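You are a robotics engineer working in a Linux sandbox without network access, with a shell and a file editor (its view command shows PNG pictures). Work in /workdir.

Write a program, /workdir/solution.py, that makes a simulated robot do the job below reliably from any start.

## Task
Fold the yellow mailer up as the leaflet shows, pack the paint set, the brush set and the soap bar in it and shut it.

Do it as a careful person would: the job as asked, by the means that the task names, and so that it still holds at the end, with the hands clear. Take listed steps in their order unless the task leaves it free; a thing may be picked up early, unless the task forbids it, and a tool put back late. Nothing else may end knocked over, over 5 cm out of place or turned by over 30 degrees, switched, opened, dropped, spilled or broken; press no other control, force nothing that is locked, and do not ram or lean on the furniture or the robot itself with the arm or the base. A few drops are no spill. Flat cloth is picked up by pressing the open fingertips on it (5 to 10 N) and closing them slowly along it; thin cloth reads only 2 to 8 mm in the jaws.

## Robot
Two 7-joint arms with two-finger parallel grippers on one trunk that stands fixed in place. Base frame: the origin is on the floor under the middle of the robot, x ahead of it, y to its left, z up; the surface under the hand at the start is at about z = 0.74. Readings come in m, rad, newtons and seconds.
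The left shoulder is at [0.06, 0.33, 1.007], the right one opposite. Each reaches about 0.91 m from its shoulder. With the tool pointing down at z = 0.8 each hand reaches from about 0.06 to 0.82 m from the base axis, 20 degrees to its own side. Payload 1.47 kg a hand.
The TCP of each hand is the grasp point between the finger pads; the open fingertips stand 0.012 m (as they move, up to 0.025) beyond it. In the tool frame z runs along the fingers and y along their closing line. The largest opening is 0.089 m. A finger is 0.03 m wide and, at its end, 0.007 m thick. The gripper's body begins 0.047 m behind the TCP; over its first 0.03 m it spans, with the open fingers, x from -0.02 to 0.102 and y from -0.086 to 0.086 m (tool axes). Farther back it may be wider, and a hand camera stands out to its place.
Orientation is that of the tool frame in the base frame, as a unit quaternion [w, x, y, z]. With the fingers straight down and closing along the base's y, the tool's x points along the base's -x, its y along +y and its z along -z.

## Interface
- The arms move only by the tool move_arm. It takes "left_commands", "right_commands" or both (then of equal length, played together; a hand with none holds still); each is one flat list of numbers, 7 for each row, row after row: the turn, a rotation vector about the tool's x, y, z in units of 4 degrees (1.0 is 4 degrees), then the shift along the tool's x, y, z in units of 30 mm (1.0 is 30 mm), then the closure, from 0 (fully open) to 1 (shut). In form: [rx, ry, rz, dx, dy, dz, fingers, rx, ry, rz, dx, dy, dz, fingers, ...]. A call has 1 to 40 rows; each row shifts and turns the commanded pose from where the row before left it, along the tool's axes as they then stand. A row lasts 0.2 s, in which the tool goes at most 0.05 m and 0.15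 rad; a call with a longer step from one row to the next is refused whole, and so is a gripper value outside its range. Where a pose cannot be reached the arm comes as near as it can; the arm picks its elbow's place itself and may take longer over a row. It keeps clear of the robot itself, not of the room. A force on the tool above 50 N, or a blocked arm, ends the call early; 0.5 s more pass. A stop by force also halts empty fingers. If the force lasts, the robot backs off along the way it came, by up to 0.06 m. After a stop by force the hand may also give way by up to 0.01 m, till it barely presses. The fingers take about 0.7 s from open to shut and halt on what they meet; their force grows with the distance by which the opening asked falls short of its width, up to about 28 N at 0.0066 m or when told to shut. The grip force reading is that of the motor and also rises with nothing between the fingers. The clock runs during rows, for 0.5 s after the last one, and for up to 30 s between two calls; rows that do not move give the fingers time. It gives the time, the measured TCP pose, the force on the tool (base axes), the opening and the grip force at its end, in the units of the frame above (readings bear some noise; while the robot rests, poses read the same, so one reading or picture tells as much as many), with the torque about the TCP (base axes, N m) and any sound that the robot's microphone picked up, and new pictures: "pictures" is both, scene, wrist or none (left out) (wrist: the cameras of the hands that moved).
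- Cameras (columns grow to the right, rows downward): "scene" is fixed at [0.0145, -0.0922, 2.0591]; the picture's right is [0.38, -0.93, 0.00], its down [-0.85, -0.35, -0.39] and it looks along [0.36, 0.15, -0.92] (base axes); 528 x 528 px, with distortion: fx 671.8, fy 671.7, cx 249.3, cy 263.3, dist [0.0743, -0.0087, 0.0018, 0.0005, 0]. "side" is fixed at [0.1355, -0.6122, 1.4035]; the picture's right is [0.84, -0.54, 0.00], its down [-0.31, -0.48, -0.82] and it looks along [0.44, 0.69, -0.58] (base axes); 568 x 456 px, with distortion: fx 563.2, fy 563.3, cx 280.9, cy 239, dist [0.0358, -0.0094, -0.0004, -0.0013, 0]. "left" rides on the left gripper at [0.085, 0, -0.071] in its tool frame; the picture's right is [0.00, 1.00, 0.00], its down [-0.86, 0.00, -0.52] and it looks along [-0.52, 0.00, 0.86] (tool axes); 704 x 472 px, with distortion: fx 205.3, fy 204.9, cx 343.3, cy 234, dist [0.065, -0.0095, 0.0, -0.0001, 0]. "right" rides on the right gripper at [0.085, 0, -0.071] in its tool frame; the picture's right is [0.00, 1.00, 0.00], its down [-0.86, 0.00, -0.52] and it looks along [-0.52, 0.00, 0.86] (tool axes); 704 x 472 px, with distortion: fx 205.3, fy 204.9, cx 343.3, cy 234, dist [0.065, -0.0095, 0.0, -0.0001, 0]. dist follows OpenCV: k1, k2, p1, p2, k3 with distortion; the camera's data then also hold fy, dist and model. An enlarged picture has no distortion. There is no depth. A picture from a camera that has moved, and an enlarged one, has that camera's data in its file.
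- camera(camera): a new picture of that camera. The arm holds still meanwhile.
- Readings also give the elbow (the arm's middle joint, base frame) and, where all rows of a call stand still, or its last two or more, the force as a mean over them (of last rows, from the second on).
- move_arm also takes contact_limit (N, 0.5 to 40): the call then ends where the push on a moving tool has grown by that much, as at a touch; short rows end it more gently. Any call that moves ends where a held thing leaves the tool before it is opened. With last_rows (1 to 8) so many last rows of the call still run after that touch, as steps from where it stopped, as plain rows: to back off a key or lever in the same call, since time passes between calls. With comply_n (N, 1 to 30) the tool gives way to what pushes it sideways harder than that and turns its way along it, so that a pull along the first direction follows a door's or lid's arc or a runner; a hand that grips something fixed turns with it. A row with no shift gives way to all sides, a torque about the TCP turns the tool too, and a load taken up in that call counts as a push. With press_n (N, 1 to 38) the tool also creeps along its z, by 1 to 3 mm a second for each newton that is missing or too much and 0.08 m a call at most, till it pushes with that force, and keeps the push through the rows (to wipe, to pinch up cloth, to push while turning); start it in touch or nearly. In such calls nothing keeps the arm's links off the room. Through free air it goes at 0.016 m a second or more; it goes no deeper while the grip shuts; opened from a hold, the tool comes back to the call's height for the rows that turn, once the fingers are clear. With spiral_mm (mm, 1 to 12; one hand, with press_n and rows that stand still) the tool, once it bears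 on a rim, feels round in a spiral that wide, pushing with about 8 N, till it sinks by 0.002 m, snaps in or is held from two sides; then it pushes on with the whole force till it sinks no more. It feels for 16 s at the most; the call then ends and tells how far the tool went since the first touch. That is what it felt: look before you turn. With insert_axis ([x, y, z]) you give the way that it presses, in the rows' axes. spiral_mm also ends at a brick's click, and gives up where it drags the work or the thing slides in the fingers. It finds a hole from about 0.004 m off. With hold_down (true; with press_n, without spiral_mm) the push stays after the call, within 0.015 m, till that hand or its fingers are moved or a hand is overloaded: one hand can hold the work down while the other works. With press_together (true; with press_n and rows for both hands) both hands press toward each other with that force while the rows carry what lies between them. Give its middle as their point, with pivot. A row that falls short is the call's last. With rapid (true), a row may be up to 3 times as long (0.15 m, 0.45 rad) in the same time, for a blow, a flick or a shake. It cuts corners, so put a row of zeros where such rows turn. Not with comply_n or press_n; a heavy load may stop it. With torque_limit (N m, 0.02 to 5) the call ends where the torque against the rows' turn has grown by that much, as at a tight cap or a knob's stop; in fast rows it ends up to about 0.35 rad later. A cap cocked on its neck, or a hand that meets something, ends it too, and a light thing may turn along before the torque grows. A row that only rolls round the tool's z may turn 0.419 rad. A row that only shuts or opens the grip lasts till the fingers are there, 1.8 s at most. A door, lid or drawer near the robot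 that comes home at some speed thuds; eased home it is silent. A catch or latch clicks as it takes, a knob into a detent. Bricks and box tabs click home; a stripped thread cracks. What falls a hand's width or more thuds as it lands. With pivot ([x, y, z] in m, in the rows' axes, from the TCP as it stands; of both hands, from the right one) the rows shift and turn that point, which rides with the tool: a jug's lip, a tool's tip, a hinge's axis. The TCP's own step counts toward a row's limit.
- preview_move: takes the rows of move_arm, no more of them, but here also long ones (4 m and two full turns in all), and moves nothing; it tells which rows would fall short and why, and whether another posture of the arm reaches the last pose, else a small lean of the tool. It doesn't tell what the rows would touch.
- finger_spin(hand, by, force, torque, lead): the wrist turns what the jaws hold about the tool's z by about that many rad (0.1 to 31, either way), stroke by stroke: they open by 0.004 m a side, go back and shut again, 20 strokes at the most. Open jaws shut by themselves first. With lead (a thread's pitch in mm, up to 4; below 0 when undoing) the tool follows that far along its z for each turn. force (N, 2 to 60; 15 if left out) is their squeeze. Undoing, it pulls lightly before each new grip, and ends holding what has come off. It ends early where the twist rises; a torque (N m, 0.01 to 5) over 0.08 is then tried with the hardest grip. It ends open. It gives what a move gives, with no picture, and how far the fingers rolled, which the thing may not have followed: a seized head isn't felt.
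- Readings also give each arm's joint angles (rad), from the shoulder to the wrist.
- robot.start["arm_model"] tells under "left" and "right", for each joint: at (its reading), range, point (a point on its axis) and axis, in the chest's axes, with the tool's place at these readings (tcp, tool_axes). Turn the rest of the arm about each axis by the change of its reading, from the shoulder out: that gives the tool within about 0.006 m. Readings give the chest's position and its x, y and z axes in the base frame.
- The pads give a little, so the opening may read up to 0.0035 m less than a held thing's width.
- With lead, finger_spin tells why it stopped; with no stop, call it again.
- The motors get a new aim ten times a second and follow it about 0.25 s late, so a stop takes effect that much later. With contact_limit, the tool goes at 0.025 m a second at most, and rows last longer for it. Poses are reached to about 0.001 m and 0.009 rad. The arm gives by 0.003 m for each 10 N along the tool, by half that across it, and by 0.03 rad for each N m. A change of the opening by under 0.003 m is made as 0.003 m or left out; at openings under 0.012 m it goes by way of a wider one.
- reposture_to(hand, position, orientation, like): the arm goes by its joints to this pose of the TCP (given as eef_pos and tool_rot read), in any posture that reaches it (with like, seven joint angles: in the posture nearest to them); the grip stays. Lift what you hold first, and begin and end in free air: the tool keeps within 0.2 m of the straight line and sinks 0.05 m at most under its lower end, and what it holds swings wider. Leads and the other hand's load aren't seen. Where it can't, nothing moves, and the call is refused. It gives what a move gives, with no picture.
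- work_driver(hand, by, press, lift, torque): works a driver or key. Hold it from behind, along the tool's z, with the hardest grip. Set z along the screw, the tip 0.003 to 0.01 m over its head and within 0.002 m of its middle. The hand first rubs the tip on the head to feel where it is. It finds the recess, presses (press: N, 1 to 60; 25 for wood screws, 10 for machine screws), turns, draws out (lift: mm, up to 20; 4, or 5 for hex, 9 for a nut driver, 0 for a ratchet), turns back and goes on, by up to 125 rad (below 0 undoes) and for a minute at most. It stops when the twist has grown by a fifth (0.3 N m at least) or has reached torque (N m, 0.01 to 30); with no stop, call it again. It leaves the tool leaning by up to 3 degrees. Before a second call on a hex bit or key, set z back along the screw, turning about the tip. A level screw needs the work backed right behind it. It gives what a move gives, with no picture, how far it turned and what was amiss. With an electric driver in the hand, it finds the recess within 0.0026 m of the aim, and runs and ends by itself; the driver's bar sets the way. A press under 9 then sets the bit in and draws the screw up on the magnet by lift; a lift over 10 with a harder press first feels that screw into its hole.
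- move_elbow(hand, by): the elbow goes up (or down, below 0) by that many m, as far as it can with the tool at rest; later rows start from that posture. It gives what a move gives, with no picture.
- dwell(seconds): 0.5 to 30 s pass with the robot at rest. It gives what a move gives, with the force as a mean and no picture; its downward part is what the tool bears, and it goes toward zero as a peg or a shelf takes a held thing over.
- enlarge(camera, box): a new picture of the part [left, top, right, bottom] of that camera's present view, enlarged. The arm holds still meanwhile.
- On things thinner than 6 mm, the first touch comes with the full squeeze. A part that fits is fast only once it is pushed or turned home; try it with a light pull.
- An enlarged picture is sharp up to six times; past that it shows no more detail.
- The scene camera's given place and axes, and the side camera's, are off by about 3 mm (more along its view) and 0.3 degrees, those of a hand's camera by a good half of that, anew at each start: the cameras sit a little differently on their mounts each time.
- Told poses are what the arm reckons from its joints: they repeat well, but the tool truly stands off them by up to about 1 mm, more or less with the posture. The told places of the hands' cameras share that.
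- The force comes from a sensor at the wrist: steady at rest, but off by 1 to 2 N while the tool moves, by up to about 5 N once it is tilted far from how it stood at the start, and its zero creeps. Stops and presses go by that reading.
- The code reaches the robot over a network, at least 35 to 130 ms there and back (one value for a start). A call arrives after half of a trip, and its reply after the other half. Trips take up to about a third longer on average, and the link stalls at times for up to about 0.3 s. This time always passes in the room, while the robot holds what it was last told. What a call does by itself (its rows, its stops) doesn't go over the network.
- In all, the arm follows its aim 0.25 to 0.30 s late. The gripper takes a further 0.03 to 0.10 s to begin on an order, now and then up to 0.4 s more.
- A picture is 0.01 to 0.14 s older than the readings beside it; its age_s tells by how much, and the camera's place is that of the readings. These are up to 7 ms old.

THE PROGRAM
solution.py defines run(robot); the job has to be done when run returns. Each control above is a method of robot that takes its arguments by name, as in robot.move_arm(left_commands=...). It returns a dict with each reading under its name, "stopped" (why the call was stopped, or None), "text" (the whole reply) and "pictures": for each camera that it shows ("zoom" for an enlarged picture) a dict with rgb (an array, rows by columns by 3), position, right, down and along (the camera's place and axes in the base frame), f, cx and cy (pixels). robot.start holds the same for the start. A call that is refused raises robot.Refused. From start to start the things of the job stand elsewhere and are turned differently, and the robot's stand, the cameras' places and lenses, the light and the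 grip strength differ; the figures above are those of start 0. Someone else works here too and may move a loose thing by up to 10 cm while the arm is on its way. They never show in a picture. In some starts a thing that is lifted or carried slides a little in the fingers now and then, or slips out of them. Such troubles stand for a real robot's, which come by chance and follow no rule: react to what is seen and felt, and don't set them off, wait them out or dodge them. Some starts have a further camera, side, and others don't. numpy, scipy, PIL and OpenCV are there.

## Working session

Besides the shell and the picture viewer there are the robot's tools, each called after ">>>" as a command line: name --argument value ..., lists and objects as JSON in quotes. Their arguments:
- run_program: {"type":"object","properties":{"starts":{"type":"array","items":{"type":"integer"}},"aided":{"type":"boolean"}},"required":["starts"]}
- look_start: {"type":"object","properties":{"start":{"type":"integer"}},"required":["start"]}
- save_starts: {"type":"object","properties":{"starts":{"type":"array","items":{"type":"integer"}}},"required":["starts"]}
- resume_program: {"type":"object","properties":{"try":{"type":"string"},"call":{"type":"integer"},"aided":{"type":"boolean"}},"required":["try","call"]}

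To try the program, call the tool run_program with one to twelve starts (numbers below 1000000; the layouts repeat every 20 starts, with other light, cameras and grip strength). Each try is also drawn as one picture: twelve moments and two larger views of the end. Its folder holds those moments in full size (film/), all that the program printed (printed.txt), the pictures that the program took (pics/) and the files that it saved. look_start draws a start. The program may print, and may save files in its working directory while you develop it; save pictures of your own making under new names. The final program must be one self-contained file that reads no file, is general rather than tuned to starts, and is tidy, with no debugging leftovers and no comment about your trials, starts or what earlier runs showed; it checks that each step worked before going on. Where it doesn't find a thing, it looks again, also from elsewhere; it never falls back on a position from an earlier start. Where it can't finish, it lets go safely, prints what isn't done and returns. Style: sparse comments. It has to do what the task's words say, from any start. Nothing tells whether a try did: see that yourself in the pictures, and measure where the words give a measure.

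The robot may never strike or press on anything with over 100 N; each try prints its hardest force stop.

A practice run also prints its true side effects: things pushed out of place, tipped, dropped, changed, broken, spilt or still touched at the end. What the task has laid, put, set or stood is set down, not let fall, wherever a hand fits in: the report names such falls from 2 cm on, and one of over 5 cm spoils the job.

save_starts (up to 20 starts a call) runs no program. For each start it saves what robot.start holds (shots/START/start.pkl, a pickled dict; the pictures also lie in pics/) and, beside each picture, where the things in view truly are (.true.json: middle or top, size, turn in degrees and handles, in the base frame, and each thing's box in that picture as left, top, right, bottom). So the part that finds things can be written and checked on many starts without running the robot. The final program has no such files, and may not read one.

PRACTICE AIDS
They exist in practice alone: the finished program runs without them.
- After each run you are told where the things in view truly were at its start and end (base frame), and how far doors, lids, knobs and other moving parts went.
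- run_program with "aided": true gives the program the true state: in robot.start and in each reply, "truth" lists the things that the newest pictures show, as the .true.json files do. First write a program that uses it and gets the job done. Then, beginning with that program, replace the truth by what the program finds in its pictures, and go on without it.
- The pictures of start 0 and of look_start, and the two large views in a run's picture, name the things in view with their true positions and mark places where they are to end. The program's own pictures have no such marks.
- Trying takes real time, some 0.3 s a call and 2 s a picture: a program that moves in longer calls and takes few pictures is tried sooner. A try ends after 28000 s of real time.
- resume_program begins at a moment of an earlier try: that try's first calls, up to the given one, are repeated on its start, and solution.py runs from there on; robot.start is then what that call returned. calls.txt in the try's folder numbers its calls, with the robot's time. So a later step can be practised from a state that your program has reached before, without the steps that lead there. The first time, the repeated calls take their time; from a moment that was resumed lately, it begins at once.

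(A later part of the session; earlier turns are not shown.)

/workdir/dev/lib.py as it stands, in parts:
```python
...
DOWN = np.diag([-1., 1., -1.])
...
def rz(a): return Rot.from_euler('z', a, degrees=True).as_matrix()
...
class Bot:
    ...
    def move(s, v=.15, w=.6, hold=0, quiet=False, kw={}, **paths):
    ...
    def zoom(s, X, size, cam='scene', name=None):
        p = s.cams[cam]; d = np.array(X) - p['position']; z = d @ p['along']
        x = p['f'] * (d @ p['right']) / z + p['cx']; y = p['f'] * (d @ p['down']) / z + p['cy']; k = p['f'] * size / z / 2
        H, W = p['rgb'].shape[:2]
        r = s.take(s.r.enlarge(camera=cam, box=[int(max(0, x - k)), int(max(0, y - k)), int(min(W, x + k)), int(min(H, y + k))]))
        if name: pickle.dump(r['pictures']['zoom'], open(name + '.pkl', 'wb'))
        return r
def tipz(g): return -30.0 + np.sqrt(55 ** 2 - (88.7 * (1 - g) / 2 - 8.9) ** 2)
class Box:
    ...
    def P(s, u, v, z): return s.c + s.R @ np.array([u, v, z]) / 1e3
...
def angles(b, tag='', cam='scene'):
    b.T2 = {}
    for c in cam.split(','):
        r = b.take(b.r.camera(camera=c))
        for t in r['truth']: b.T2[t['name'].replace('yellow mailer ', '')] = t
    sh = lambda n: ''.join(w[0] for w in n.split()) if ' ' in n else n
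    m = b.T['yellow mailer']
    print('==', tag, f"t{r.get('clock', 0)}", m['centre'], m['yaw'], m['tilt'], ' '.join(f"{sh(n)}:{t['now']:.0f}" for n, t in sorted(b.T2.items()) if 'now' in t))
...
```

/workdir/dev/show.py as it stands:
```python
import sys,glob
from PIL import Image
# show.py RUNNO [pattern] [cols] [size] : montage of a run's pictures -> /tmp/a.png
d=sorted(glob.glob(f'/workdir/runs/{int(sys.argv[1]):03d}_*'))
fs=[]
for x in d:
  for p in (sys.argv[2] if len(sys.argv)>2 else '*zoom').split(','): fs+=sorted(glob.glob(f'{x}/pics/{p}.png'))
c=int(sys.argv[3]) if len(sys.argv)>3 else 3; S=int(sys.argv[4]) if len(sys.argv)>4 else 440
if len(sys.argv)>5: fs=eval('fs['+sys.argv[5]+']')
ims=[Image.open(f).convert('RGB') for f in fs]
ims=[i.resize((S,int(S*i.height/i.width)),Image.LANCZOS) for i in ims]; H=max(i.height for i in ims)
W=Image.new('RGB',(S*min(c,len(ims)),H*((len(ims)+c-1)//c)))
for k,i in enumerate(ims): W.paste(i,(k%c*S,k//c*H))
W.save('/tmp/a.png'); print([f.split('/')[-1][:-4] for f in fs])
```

```bash
cd /workdir; head -8 runs/015_start2/printed.txt | cut -c1-200; ls runs/015_start2/pics | grep png | tr '\n' ' '; python3 dev/show.py 15 '*scene' 4 400 '::2'
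```

```text
7.0
  t109.8 left p[0.5937 0.1715 0.7596] err[-0.6534 -1.3247 -1.5013] ea0.4 F[ 3.4 -2.9 18.1] gap0.0896 
  t111.2 left p[0.594  0.1709 0.7594] err[-2.8734 -1.0847  2.6987] ea0.2 F[-7.3  1.1 30.6] gap0.0896 
(150, 0) R [-20.8 -30.5  33.6] [-6.3 -3.1  7.1] ==  t0 [0.534, 0.129, 0.741] -83.0 0 bw:-0 fw:140 lbe:0 lfe:-7 llw:0 low:0 lwt:0 lid:0 rfe:-7 row:0 rwt:0
back 55 R [-96.8 -30.3  40.4] [ 1.6  0.6 -0.8] ==  t0 [0.535, 0.129, 0.742] -83.0 0 bw:0 fw:77 lbe:0 lfe:-1 llw:0 low:0 lwt:0 lid:0 rbe:0 rfe:-1 row:0
(150, 20) R [-19.3 -30.3  32.9] [-3.  -1.   5.5] ==  t0 [0.535, 0.129, 0.741] -83.0 0 bw:-0 fw:142 lbe:0 lfe:-12 llw:0 low:0 lwt:0 lid:0 rfe:-12 row:0 rwt:0
back 55 R [-96.6 -30.1  40.4] [ 1.6  0.6 -0.7] ==  t0 [0.535, 0.129, 0.742] -83.0 0 bw:0 fw:85 lbe:0 lfe:-1 llw:0 low:0 lwt:0 lid:0 rbe:0 rfe:-1 row:0
(150, 0) R [-20.5 -29.9  33.7] [-4.8 -2.7  7.2] ==  t0 [0.535, 0.129, 0.741] -83.0 0 bw:-0 fw:140 lbe:0 lfe:-6 llw:0 low:0 lwt:0 lid:0 rfe:-6 row:-0 rwt:0
068_scene.png 076_scene.png 078_scene.png 082_scene.png 084_scene.png 086_scene.png 088_scene.png 090_scene.png 092_scene.png 094_scene.png 096_scene.png 100_scene.png 102_scene.png 105_scene.png 108_scene.png 110_scene.png 112_scene.png 114_scene.png 116_scene.png 118_scene.png ['068_scene', '078_scene', '084_scene', '088_scene', '092_scene', '096_scene', '102_scene', '108_scene', '112_scene', '116_scene']
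```

View /workdir/runs/015_start2/film.png

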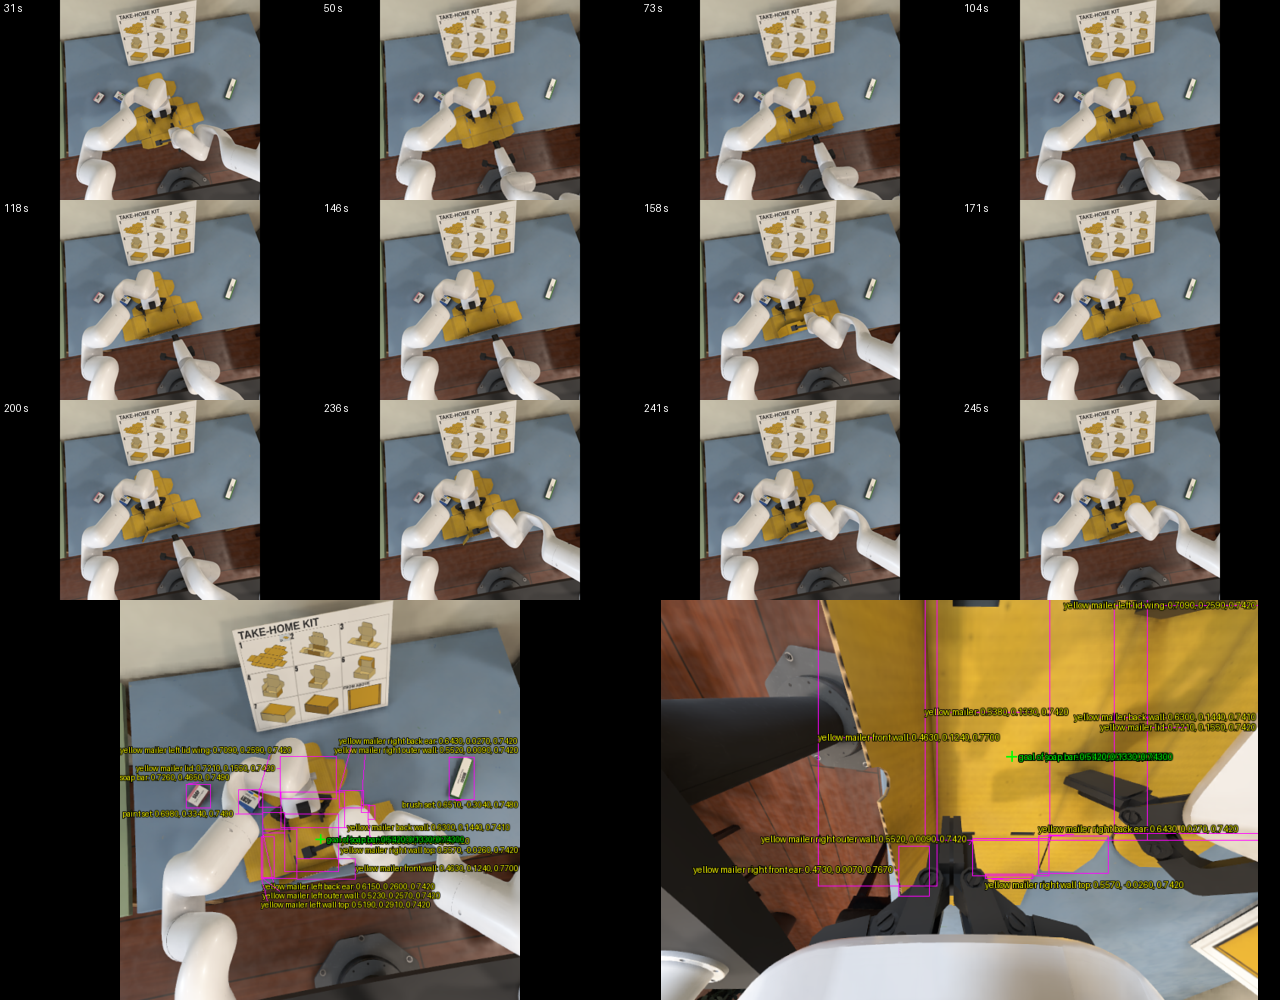

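```bash
cd /workdir
cat > dev/top.py <<'E'
import pickle,numpy as np,cv2
from PIL import Image
def proj(p,X):
    d=X-p['position']; z=d@p['along']; x=(d@p['right'])/z; y=(d@p['down'])/z
    k=p.get('dist',np.zeros(5)); r=x*x+y*y; f=1+k[0]*r+k[1]*r*r
    return p['f']*(x*f+2*k[2]*x*y+k[3]*(r+2*x*x))+p['cx'],p.get('fy',p['f'])*(y*f+k[2]*(r+2*y*y)+2*k[3]*x*y)+p['cy']
xs=np.arange(1.05,0.0,-.004);ys=np.arange(.65,-.65,-.004)
X=np.stack([xs[:,None]+0*ys,ys+0*xs[:,None],.74+0*xs[:,None]+0*ys],-1)
T=[]
for s in range(20):
    p=pickle.load(open(f'shots/{s}/start.pkl','rb'))['pictures']['scene']
    x,y=proj(p,X); o=cv2.remap(p['rgb'],x.astype('f4'),y.astype('f4'),cv2.INTER_LINEAR)
    for u in (.2,.4,.6,.8): cv2.line(o,(0,int((1.05-u)/.004)),(400,int((1.05-u)/.004)),(255,0,0),1)
    cv2.line(o,(162,0),(162,400),(255,0,0),1); cv2.putText(o,str(s),(2,20),0,.7,(255,255,0),2); T.append(o)
Image.fromarray(np.vstack([np.hstack(T[i:i+5]) for i in range(0,20,5)])).save('/tmp/a.png')
E
python3 dev/top.py
```

```text
(no output)
```

View /tmp/a.png

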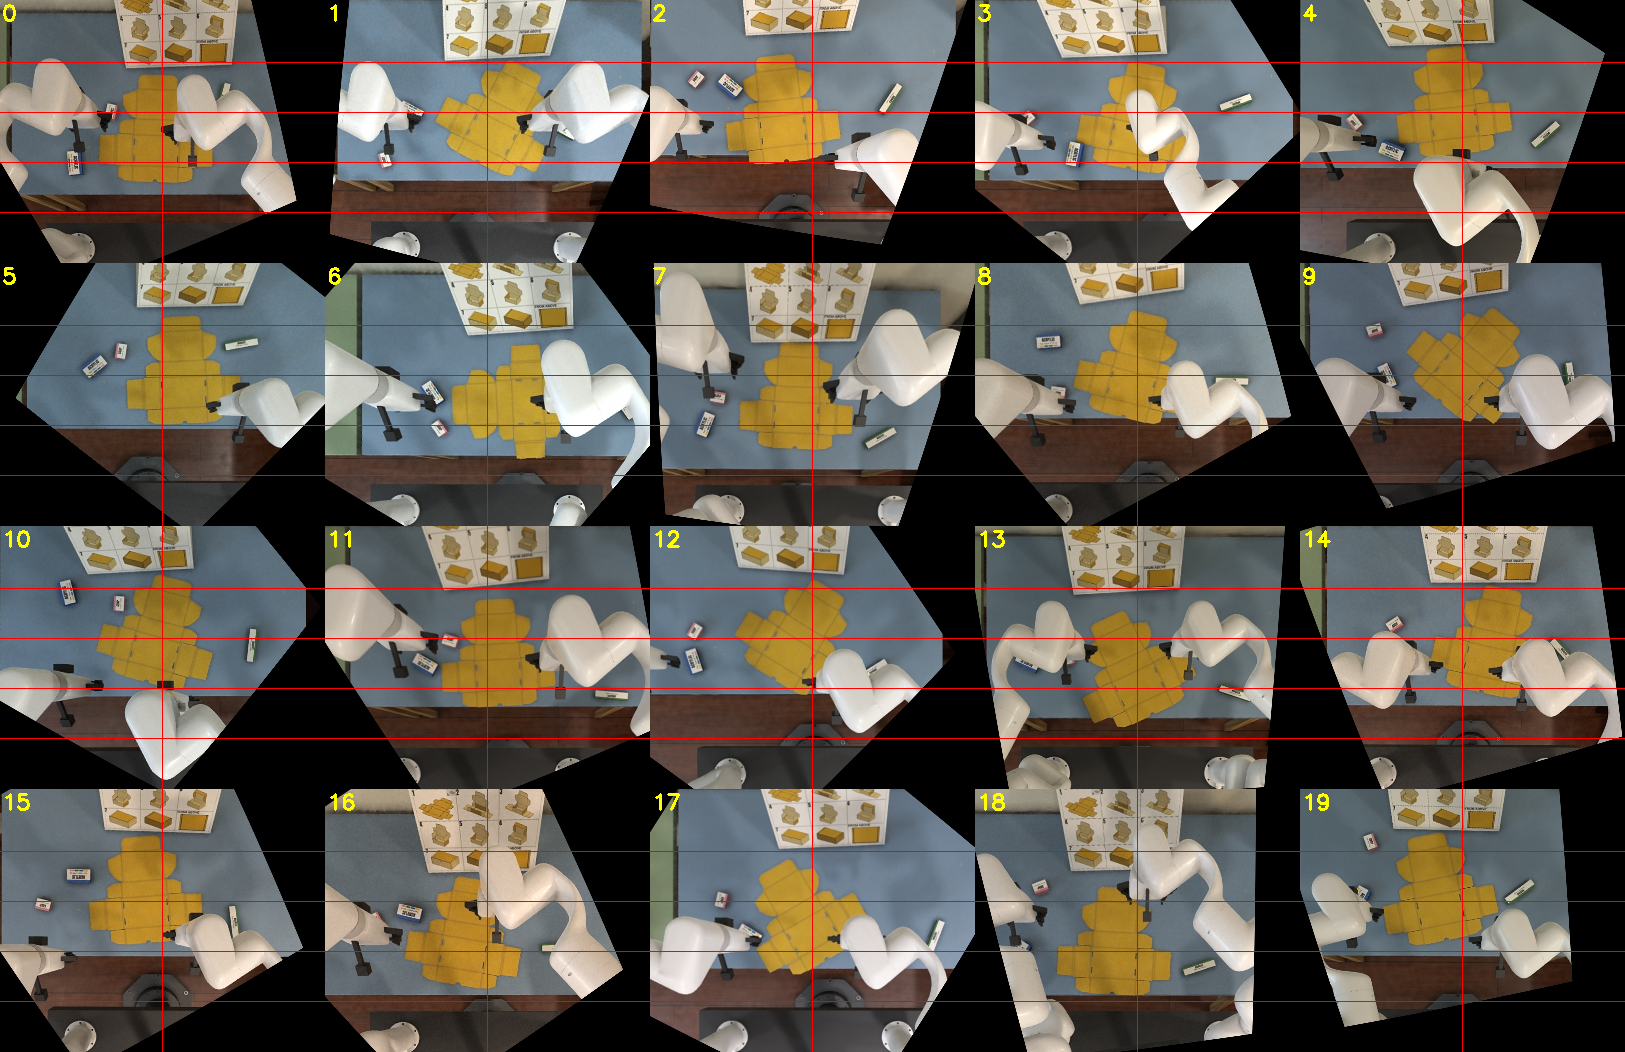

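```bash
cd /workdir; cat dev/lib.py; cat dev/mk; ls runs
```

```text
import json, pickle, numpy as np
from scipy.spatial.transform import Rotation as Rot
from PIL import Image
np.set_printoptions(precision=4, suppress=True, linewidth=200)
DOWN = np.diag([-1., 1., -1.])
def rx(a): return Rot.from_euler('x', a, degrees=True).as_matrix()
def ry(a): return Rot.from_euler('y', a, degrees=True).as_matrix()
def rz(a): return Rot.from_euler('z', a, degrees=True).as_matrix()
def qmat(q): return Rot.from_quat([q[1], q[2], q[3], q[0]]).as_matrix()
def matq(R):
    q = Rot.from_matrix(R).as_quat(); return [q[3], q[0], q[1], q[2]]
class Bot:
    def __init__(s, robot):
        s.r = robot; s.last = dict(robot.start); s.cmd = {}; s.g = {}; s.n = 0; s.T = {}
        for h in ('left', 'right'):
            s.cmd[h] = s.pose(h); gap = s.last[h + '_finger_gap']
            s.g[h] = 1. if gap < .005 else float(np.clip(1 - gap / .0887, 0, 1))
        s.take(robot.start)
    def take(s, r):
        s.last.update(r)
        for t in r.get('truth') or []: s.T[t['name'].replace('yellow mailer ', '')] = t
        return r
    def pose(s, h): return np.array(s.last[h + '_eef_pos'], float), qmat(s.last[h + '_tool_rot'])
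    def force(s, h): return np.array(s.last[h + '_ft_force'])
    def move(s, v=.15, w=.6, hold=0, quiet=False, kw={}, **paths):
        cur = {h: (*s.cmd[h], s.g[h]) for h in paths}
        paths = {h: p if isinstance(p, list) else [p] for h, p in paths.items()}
        rows = {h: [] for h in paths}
        for i in range(max(map(len, paths.values()))):
            seg = {}; n = 1
            for h, p in paths.items():
                t = p[min(i, len(p) - 1)]; p0, R0, g0 = cur[h]
                p1 = p0 if t[0] is None else np.array(t[0], float); R1 = R0 if t[1] is None else t[1]
                g1 = t[2] if len(t) > 2 and t[2] is not None else g0
                rv = Rot.from_matrix(R0.T @ R1).as_rotvec()
                n = max(n, int(np.ceil(np.linalg.norm(p1 - p0) / (v * .2) - 1e-6)), int(np.ceil(np.linalg.norm(rv) / (w * .2) - 1e-6)))
                seg[h] = (p0, R0, g0, p1, rv, g1); cur[h] = (p1, R1, g1)
            for h, (p0, R0, g0, p1, rv, g1) in seg.items():
                for k in range(n):
                    Rk = R0 @ Rot.from_rotvec(rv * k / n).as_matrix()
                    rows[h].append([*np.degrees(rv / n) / 4, *(Rk.T @ (p1 - p0) / n / .03), g0 + (g1 - g0) * (k + 1) / n])
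        for h in rows: rows[h] += [[0] * 6 + [cur[h][2]]] * hold
        N = len(next(iter(rows.values())))
        for i in range(0, N, 40):
            r = s.take(s.r.move_arm(**{h + '_commands': [float(x) for row in R[i:i + 40] for x in row] for h, R in rows.items()}, **kw))
            if r['stopped']: break
        for h in paths:
            p, R = s.pose(h); e = p - cur[h][0]; ea = np.degrees(Rot.from_matrix(cur[h][1].T @ R).magnitude())
            if not quiet or r['stopped']: print(f"  t{r['clock']:.1f} {h} p{p} err{e*1e3} ea{ea:.1f} F{s.force(h)} gap{r[h+'_finger_gap']} {r['stopped'] or ''}")
            s.cmd[h] = (p, R) if r['stopped'] or kw.get('press_n') else cur[h][:2]; s.g[h] = cur[h][2]
        return r
    def zoom(s, X, size, cam='scene', name=None):
        p = s.cams[cam]; d = np.array(X) - p['position']; z = d @ p['along']
        x = p['f'] * (d @ p['right']) / z + p['cx']; y = p['f'] * (d @ p['down']) / z + p['cy']; k = p['f'] * size / z / 2
        H, W = p['rgb'].shape[:2]
        r = s.take(s.r.enlarge(camera=cam, box=[int(max(0, x - k)), int(max(0, y - k)), int(min(W, x + k)), int(min(H, y + k))]))
        if name: pickle.dump(r['pictures']['zoom'], open(name + '.pkl', 'wb'))
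        return r
def tipz(g): return -30.0 + np.sqrt(55 ** 2 - (88.7 * (1 - g) / 2 - 8.9) ** 2)
class Box:
    def __init__(s, b):
        t = b.T['yellow mailer']; s.c = np.array([*t['centre'][:2], .74]); a = t['yaw'] + 90
        if 'left inner wall' in b.T and 'right inner wall' in b.T:
            d = np.array(b.T['left inner wall']['centre']) - b.T['right inner wall']['centre']
            a2 = np.degrees(np.arctan2(-d[0], d[1]))
            if abs(a2 - a) < .7 and np.linalg.norm(d) > .38: a = a2
        s.R = rz(a); s.a = a
    def P(s, u, v, z): return s.c + s.R @ np.array([u, v, z]) / 1e3
    def tip(s, u, v, z, R, g=1., off=(0, 0, 0)):
        Rw = s.R @ R
        return (s.P(u, v, z) - Rw @ (np.array([0, 0, tipz(g)]) + off) / 1e3, Rw, g)
def angles(b, tag='', cam='scene'):
    b.T2 = {}
    for c in cam.split(','):
        r = b.take(b.r.camera(camera=c))
        for t in r['truth']: b.T2[t['name'].replace('yellow mailer ', '')] = t
    sh = lambda n: ''.join(w[0] for w in n.split()) if ' ' in n else n
    m = b.T['yellow mailer']
    print('==', tag, f"t{r.get('clock', 0)}", m['centre'], m['yaw'], m['tilt'], ' '.join(f"{sh(n)}:{t['now']:.0f}" for n, t in sorted(b.T2.items()) if 'now' in t))
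def tipof(b, B, h, off=(0, 0, 0), cmd=False):
    p, R = b.cmd[h] if cmd else b.pose(h)
    return B.R.T @ (p + R @ (np.array([0, 0, tipz(b.g[h])]) + off) / 1e3 - B.c) * 1e3
def bear(b, h, F, F0, n=2):
    for i in range(n):
        e = b.force(h) - F0 - np.array(F)
        b.move(**{h: (b.cmd[h][0] + e * [.0006, .0006, .0004], None)}, v=.03, hold=2, quiet=i < n - 1)
#!/bin/bash
cd /workdir; cat dev/lib.py - > solution.py
002_start2
003_start2
004_start2
005_start2
006_start2
007_start2
008_start2
009_start2
010_start2
011_start2
012_start2
013_start2
014_start2
015_start2
```

View /workdir/start0/pics/000_scene.png

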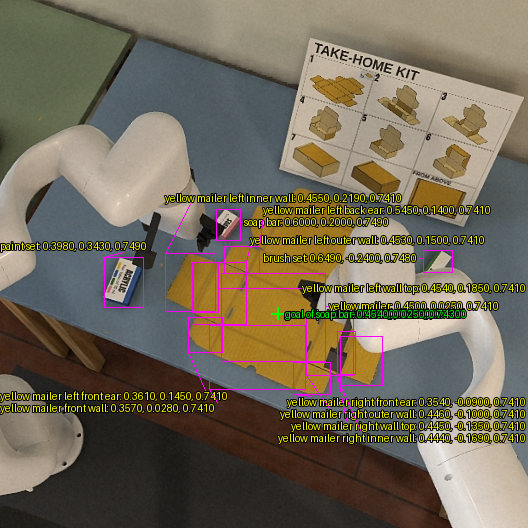

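```bash
cd /workdir; cat >> dev/lib.py <<'E'
def frame(z, y):
    z = np.array(z, float) / np.linalg.norm(z); y = np.array(y, float); y = y - z * (y @ z); y /= np.linalg.norm(y)
    return np.column_stack([np.cross(y, z), y, z])
UP = np.array([0, 0, 1.])
def jaws(H, o, sg, A, Bp, depth=0):
    """tips' inner corners at A and Bp (mm: outward, up) from hinge point H"""
    A = np.array(A, float); Bp = np.array(Bp, float); d = Bp - A; G = np.linalg.norm(d); c = d / G; g = max(0, 1 - G / 88.7)
    R = frame(c[1] * o - c[0] * UP, sg * (c[0] * o + c[1] * UP)); M = (A + Bp) / 2
    return (H + (M[0] * o + (M[1] - depth) * UP) / 1e3 - R[:, 2] * tipz(g) / 1e3, R, g)
def pinch(b, h, H, o, sg, L, top=50, depth=5.5, d1=5, n=8, bias=2, w=.6):
    A0 = L + 4.7 - 88.7
    b.move(**{h: jaws(H, o, sg, (A0, 42.6), (L + 4.7, 40.3))}, v=.2, w=.7, quiet=True)
    b.move(**{h: jaws(H, o, sg, (A0, 2.6), (L + 4.7, .3), -4)}, v=.1, quiet=True)
    b.move(**{h: jaws(H, o, sg, (A0, 2.6), (L + 4.7, .3), depth)}, v=.02, hold=1)
    A0 += 2
    b.move(**{h: jaws(H, o, sg, (A0, 2.6), (L - bias, .3), depth)}, v=.02, hold=2)
    path = []
    for k in range(1, n + 1):
        t = np.radians(top * k / n); a = A0 + (-d1 - bias - A0) * k / n
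        Bp = np.array([L * np.cos(t) - bias, 1.3 + L * np.sin(t) - 1]); ph = np.arctan2(Bp[1] - 2.6, Bp[0] - a)
        path.append(jaws(H, o, sg, (a, 2.6 + 6 * max(0, np.sin(ph * .9))), Bp, depth))
    b.move(**{h: path}, v=.2, w=w)
E
dev/mk <<'E'
def run(robot):
    b = Bot(robot); B = Box(b); b.cams = robot.start['pictures']; print(B.c, B.a)
    U, V = B.R[:, 0], B.R[:, 1]
    b.move(left=([.35, .38, 1.05], DOWN), right=([.35, -.25, 1.0], DOWN), v=.24, quiet=True)
    b.move(right=(B.P(-80, 0, 150), B.R @ rz(-90) @ DOWN), v=.24, w=.7, quiet=True)
    pinch(b, 'right', B.P(-61.5, -45, 0), -U, -1, 63)
    angles(b, 'held'); b.zoom(B.P(-80, -45, 30), .25, 'side')
    p, R = b.cmd['right']
    b.move(right=(p + [-.01, 0, .0], R, 0), hold=2, quiet=True)
    b.move(right=(p + [0, 0, .1], R, 0), quiet=True)
    b.move(right=([.35, -.25, 1.0], DOWN), v=.24, w=.7, quiet=True)
    angles(b, 'free')
E
python3 -c "
import numpy as np
exec(open('dev/lib.py').read())
print(rz(-90)@DOWN); print(jaws(np.zeros(3),np.array([-1.,0,0]),-1,(-20,2.6),(68,0.3)))"
```

```text
[[-0.  1.  0.]
 [ 1.  0.  0.]
 [ 0.  0. -1.]]
(array([-0.0243,  0.    ,  0.0138]), array([[ 0.    ,  0.9997,  0.0261],
       [ 1.    ,  0.    , -0.    ],
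       [-0.    ,  0.0261, -0.9997]]), np.float64(0.007552968580499031))
```

>>> run_program --starts '[0]' --aided true

```text
start 0: the program ran to its end; ended at 21 s after 13 calls; force stops 0; side effects: none; picture: runs/016_start0/film.png
truly, at the start (base frame, m): yellow mailer middle [0.45, 0.025, 0.741], turned -92.0 degrees; paint set middle [0.398, 0.343, 0.749], turned -175.0 degrees; yellow mailer inside top [0.454, 0.025, 0.743], turned -92.0 degrees; brush set middle [0.649, -0.24, 0.748], turned -14.0 degrees; soap bar middle [0.6, 0.2, 0.749], turned 167.0 degrees; yellow mailer left wall top middle [0.454, 0.185, 0.741], turned to 0.0 degrees (shut 90.0, open 0.0); yellow mailer left inner wall middle [0.455, 0.219, 0.741], turned to 0.0 degrees (shut 90.0, open 0.0); yellow mailer left outer wall middle [0.453, 0.15, 0.741], turned to 0.0 degrees (shut 90.0, open 0.0); yellow mailer left front ear middle [0.361, 0.145, 0.741], turned to -0.0 degrees (shut 90.0, open 0.0); yellow mailer right front ear middle [0.354, -0.09, 0.741], turned to -0.0 degrees (shut 90.0, open 0.0); yellow mailer right outer wall middle [0.446, -0.1, 0.741], turned to 0.0 degrees (shut 90.0, open 0.0); yellow mailer right wall top middle [0.445, -0.135, 0.741], turned to 0.0 degrees (shut 90.0, open 0.0); yellow mailer right inner wall middle [0.444, -0.169, 0.741], turned to 0.0 degrees (shut 90.0, open 0.0); yellow mailer left back ear middle [0.545, 0.14, 0.741], turned to 0.0 degrees (shut 90.0, open 0.0); yellow mailer front wall middle [0.357, 0.028, 0.741], turned to 0.0 degrees (shut 90.0, open 0.0); yellow mailer right back ear middle [0.538, -0.095, 0.741], turned to 0.0 degrees (shut 90.0, open 0.0)
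truly, at the end (base frame, m): yellow mailer middle [0.449, 0.026, 0.742], turned -92.0 degrees; paint set middle [0.398, 0.343, 0.749], turned -175.0 degrees; yellow mailer inside top [0.453, 0.026, 0.743], turned -92.0 degrees; brush set middle [0.649, -0.24, 0.748], turned -14.0 degrees; soap bar middle [0.6, 0.2, 0.749], turned 167.0 degrees; yellow mailer right inner wall middle [0.443, -0.168, 0.742], turned to -0.0 degrees (shut 90.0, open 0.0); yellow mailer right wall top middle [0.444, -0.134, 0.742], turned to -0.0 degrees (shut 90.0, open 0.0); yellow mailer right front ear middle [0.354, -0.088, 0.742], turned to 0.0 degrees (shut 90.0, open 0.0); yellow mailer right outer wall middle [0.445, -0.099, 0.742], turned to 0.0 degrees (shut 90.0, open 0.0); yellow mailer right back ear middle [0.537, -0.095, 0.742], turned to 0.0 degrees (shut 90.0, open 0.0); yellow mailer left inner wall middle [0.456, 0.22, 0.742], turned to 0.0 degrees (shut 90.0, open 0.0); yellow mailer left wall top middle [0.455, 0.186, 0.742], turned to 0.0 degrees (shut 90.0, open 0.0); yellow mailer front wall middle [0.357, 0.029, 0.742], turned to 0.6 degrees (shut 90.0, open 0.0); yellow mailer left front ear middle [0.362, 0.146, 0.742], turned to 0.0 degrees (shut 90.0, open 0.0); yellow mailer left outer wall middle [0.454, 0.151, 0.742], turned to 0.0 degrees (shut 90.0, open 0.0); yellow mailer right lid wing middle [0.631, -0.086, 0.742], turned to 0.0 degrees (shut 90.0, open 0.0)
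truly, parts that move: yellow mailer left wall top turns from 90 (shut) to 0 (open) degrees: 0 at the start, 0 to 0 on the way, 0 at the end; yellow mailer left inner wall turns from 90 (shut) to 0 (open) degrees: 0 at the start, 0 to 0 on the way, 0 at the end; yellow mailer left outer wall turns from 90 (shut) to 0 (open) degrees: 0 at the start, 0 to 0 on the way, 0 at the end; yellow mailer left front ear turns from 90 (shut) to 0 (open) degrees: -0 at the start, -0 to -0 on the way, 0 at the end; yellow mailer right front ear turns from 90 (shut) to 0 (open) degrees: -0 at the start, -0 to -0 on the way, 0 at the end; yellow mailer right outer wall turns from 90 (shut) to 0 (open) degrees: 0 at the start, 0 to 0 on the way, 0 at the end; yellow mailer right wall top turns from 90 (shut) to 0 (open) degrees: 0 at the start, 0 to 0 on the way, -0 at the end; yellow mailer right inner wall turns from 90 (shut) to 0 (open) degrees: 0 at the start, 0 to 0 on the way, -0 at the end
[0.45  0.025 0.74 ] -1.6239298974957874
  t10.6 right p[ 0.365  -0.0173  0.7538] err[1.4034 0.2685 5.8029] ea0.2 F[-2.8 -3.8 12.6] gap0.0891 
  t11.8 right p[ 0.3661 -0.016   0.7566] err[0.2831 1.6314 5.3048] ea0.3 F[-3.3 -1.5 11. ] gap0.0819 
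  t14.5 right p[ 0.3873 -0.0187  0.7781] err[ 1.9685 -0.5153  1.0962] ea0.2 F[ 0.4 -1.9  4.4] gap0.0629 
== held t0 [0.446, 0.026, 0.741] -92.0 0 bw:0 fw:1 lbe:0 lfe:0 low:0 lwt:0 rbe:0 rfe:0 riw:-0 row:0 rwt:-0
== free t0 [0.449, 0.026, 0.742] -92.0 0 fw:1 lfe:0 liw:0 low:0 lwt:0 rbe:0 rfe:0 riw:-0 rlw:0 row:0 rwt:-0
```

```bash
cd /workdir; python3 - <<'E'
s=open('dev/lib.py').read()
s=s.replace("    b.move(**{h: path}, v=.2, w=w)\n","""    if not step: return b.move(**{h: path}, v=.2, w=w)
    for q in path:
        r = b.move(**{h: q}, v=.2, w=w); print('   grip', r[h + '_grip_force'], r[h + '_torque']); angles(b, '', 'side')
""").replace("bias=2, w=.6):","bias=2, w=.6, step=False, rise=6):").replace("2.6 + 6 * max","2.6 + rise * max")
open('dev/lib.py','w').write(s)
E
dev/mk <<'E'
def run(robot):
    b = Bot(robot); B = Box(b); b.cams = robot.start['pictures']; print(B.c, B.a)
    U, V = B.R[:, 0], B.R[:, 1]
    b.move(left=([.35, .38, 1.05], DOWN), right=([.35, -.25, 1.0], DOWN), v=.24, quiet=True)
    b.move(right=(B.P(-80, 0, 150), B.R @ rz(-90) @ DOWN), v=.24, w=.7, quiet=True)
    pinch(b, 'right', B.P(-61.5, -45, 0), -U, -1, 63, depth=8, step=True, rise=3)
    p, R = b.cmd['right']
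    b.move(right=(p + [-.01, 0, .0], R, 0), hold=2, quiet=True)
    b.move(right=(p + [0, 0, .1], R, 0), quiet=True)
    angles(b, 'free')
E
```

```text
(no output)
```

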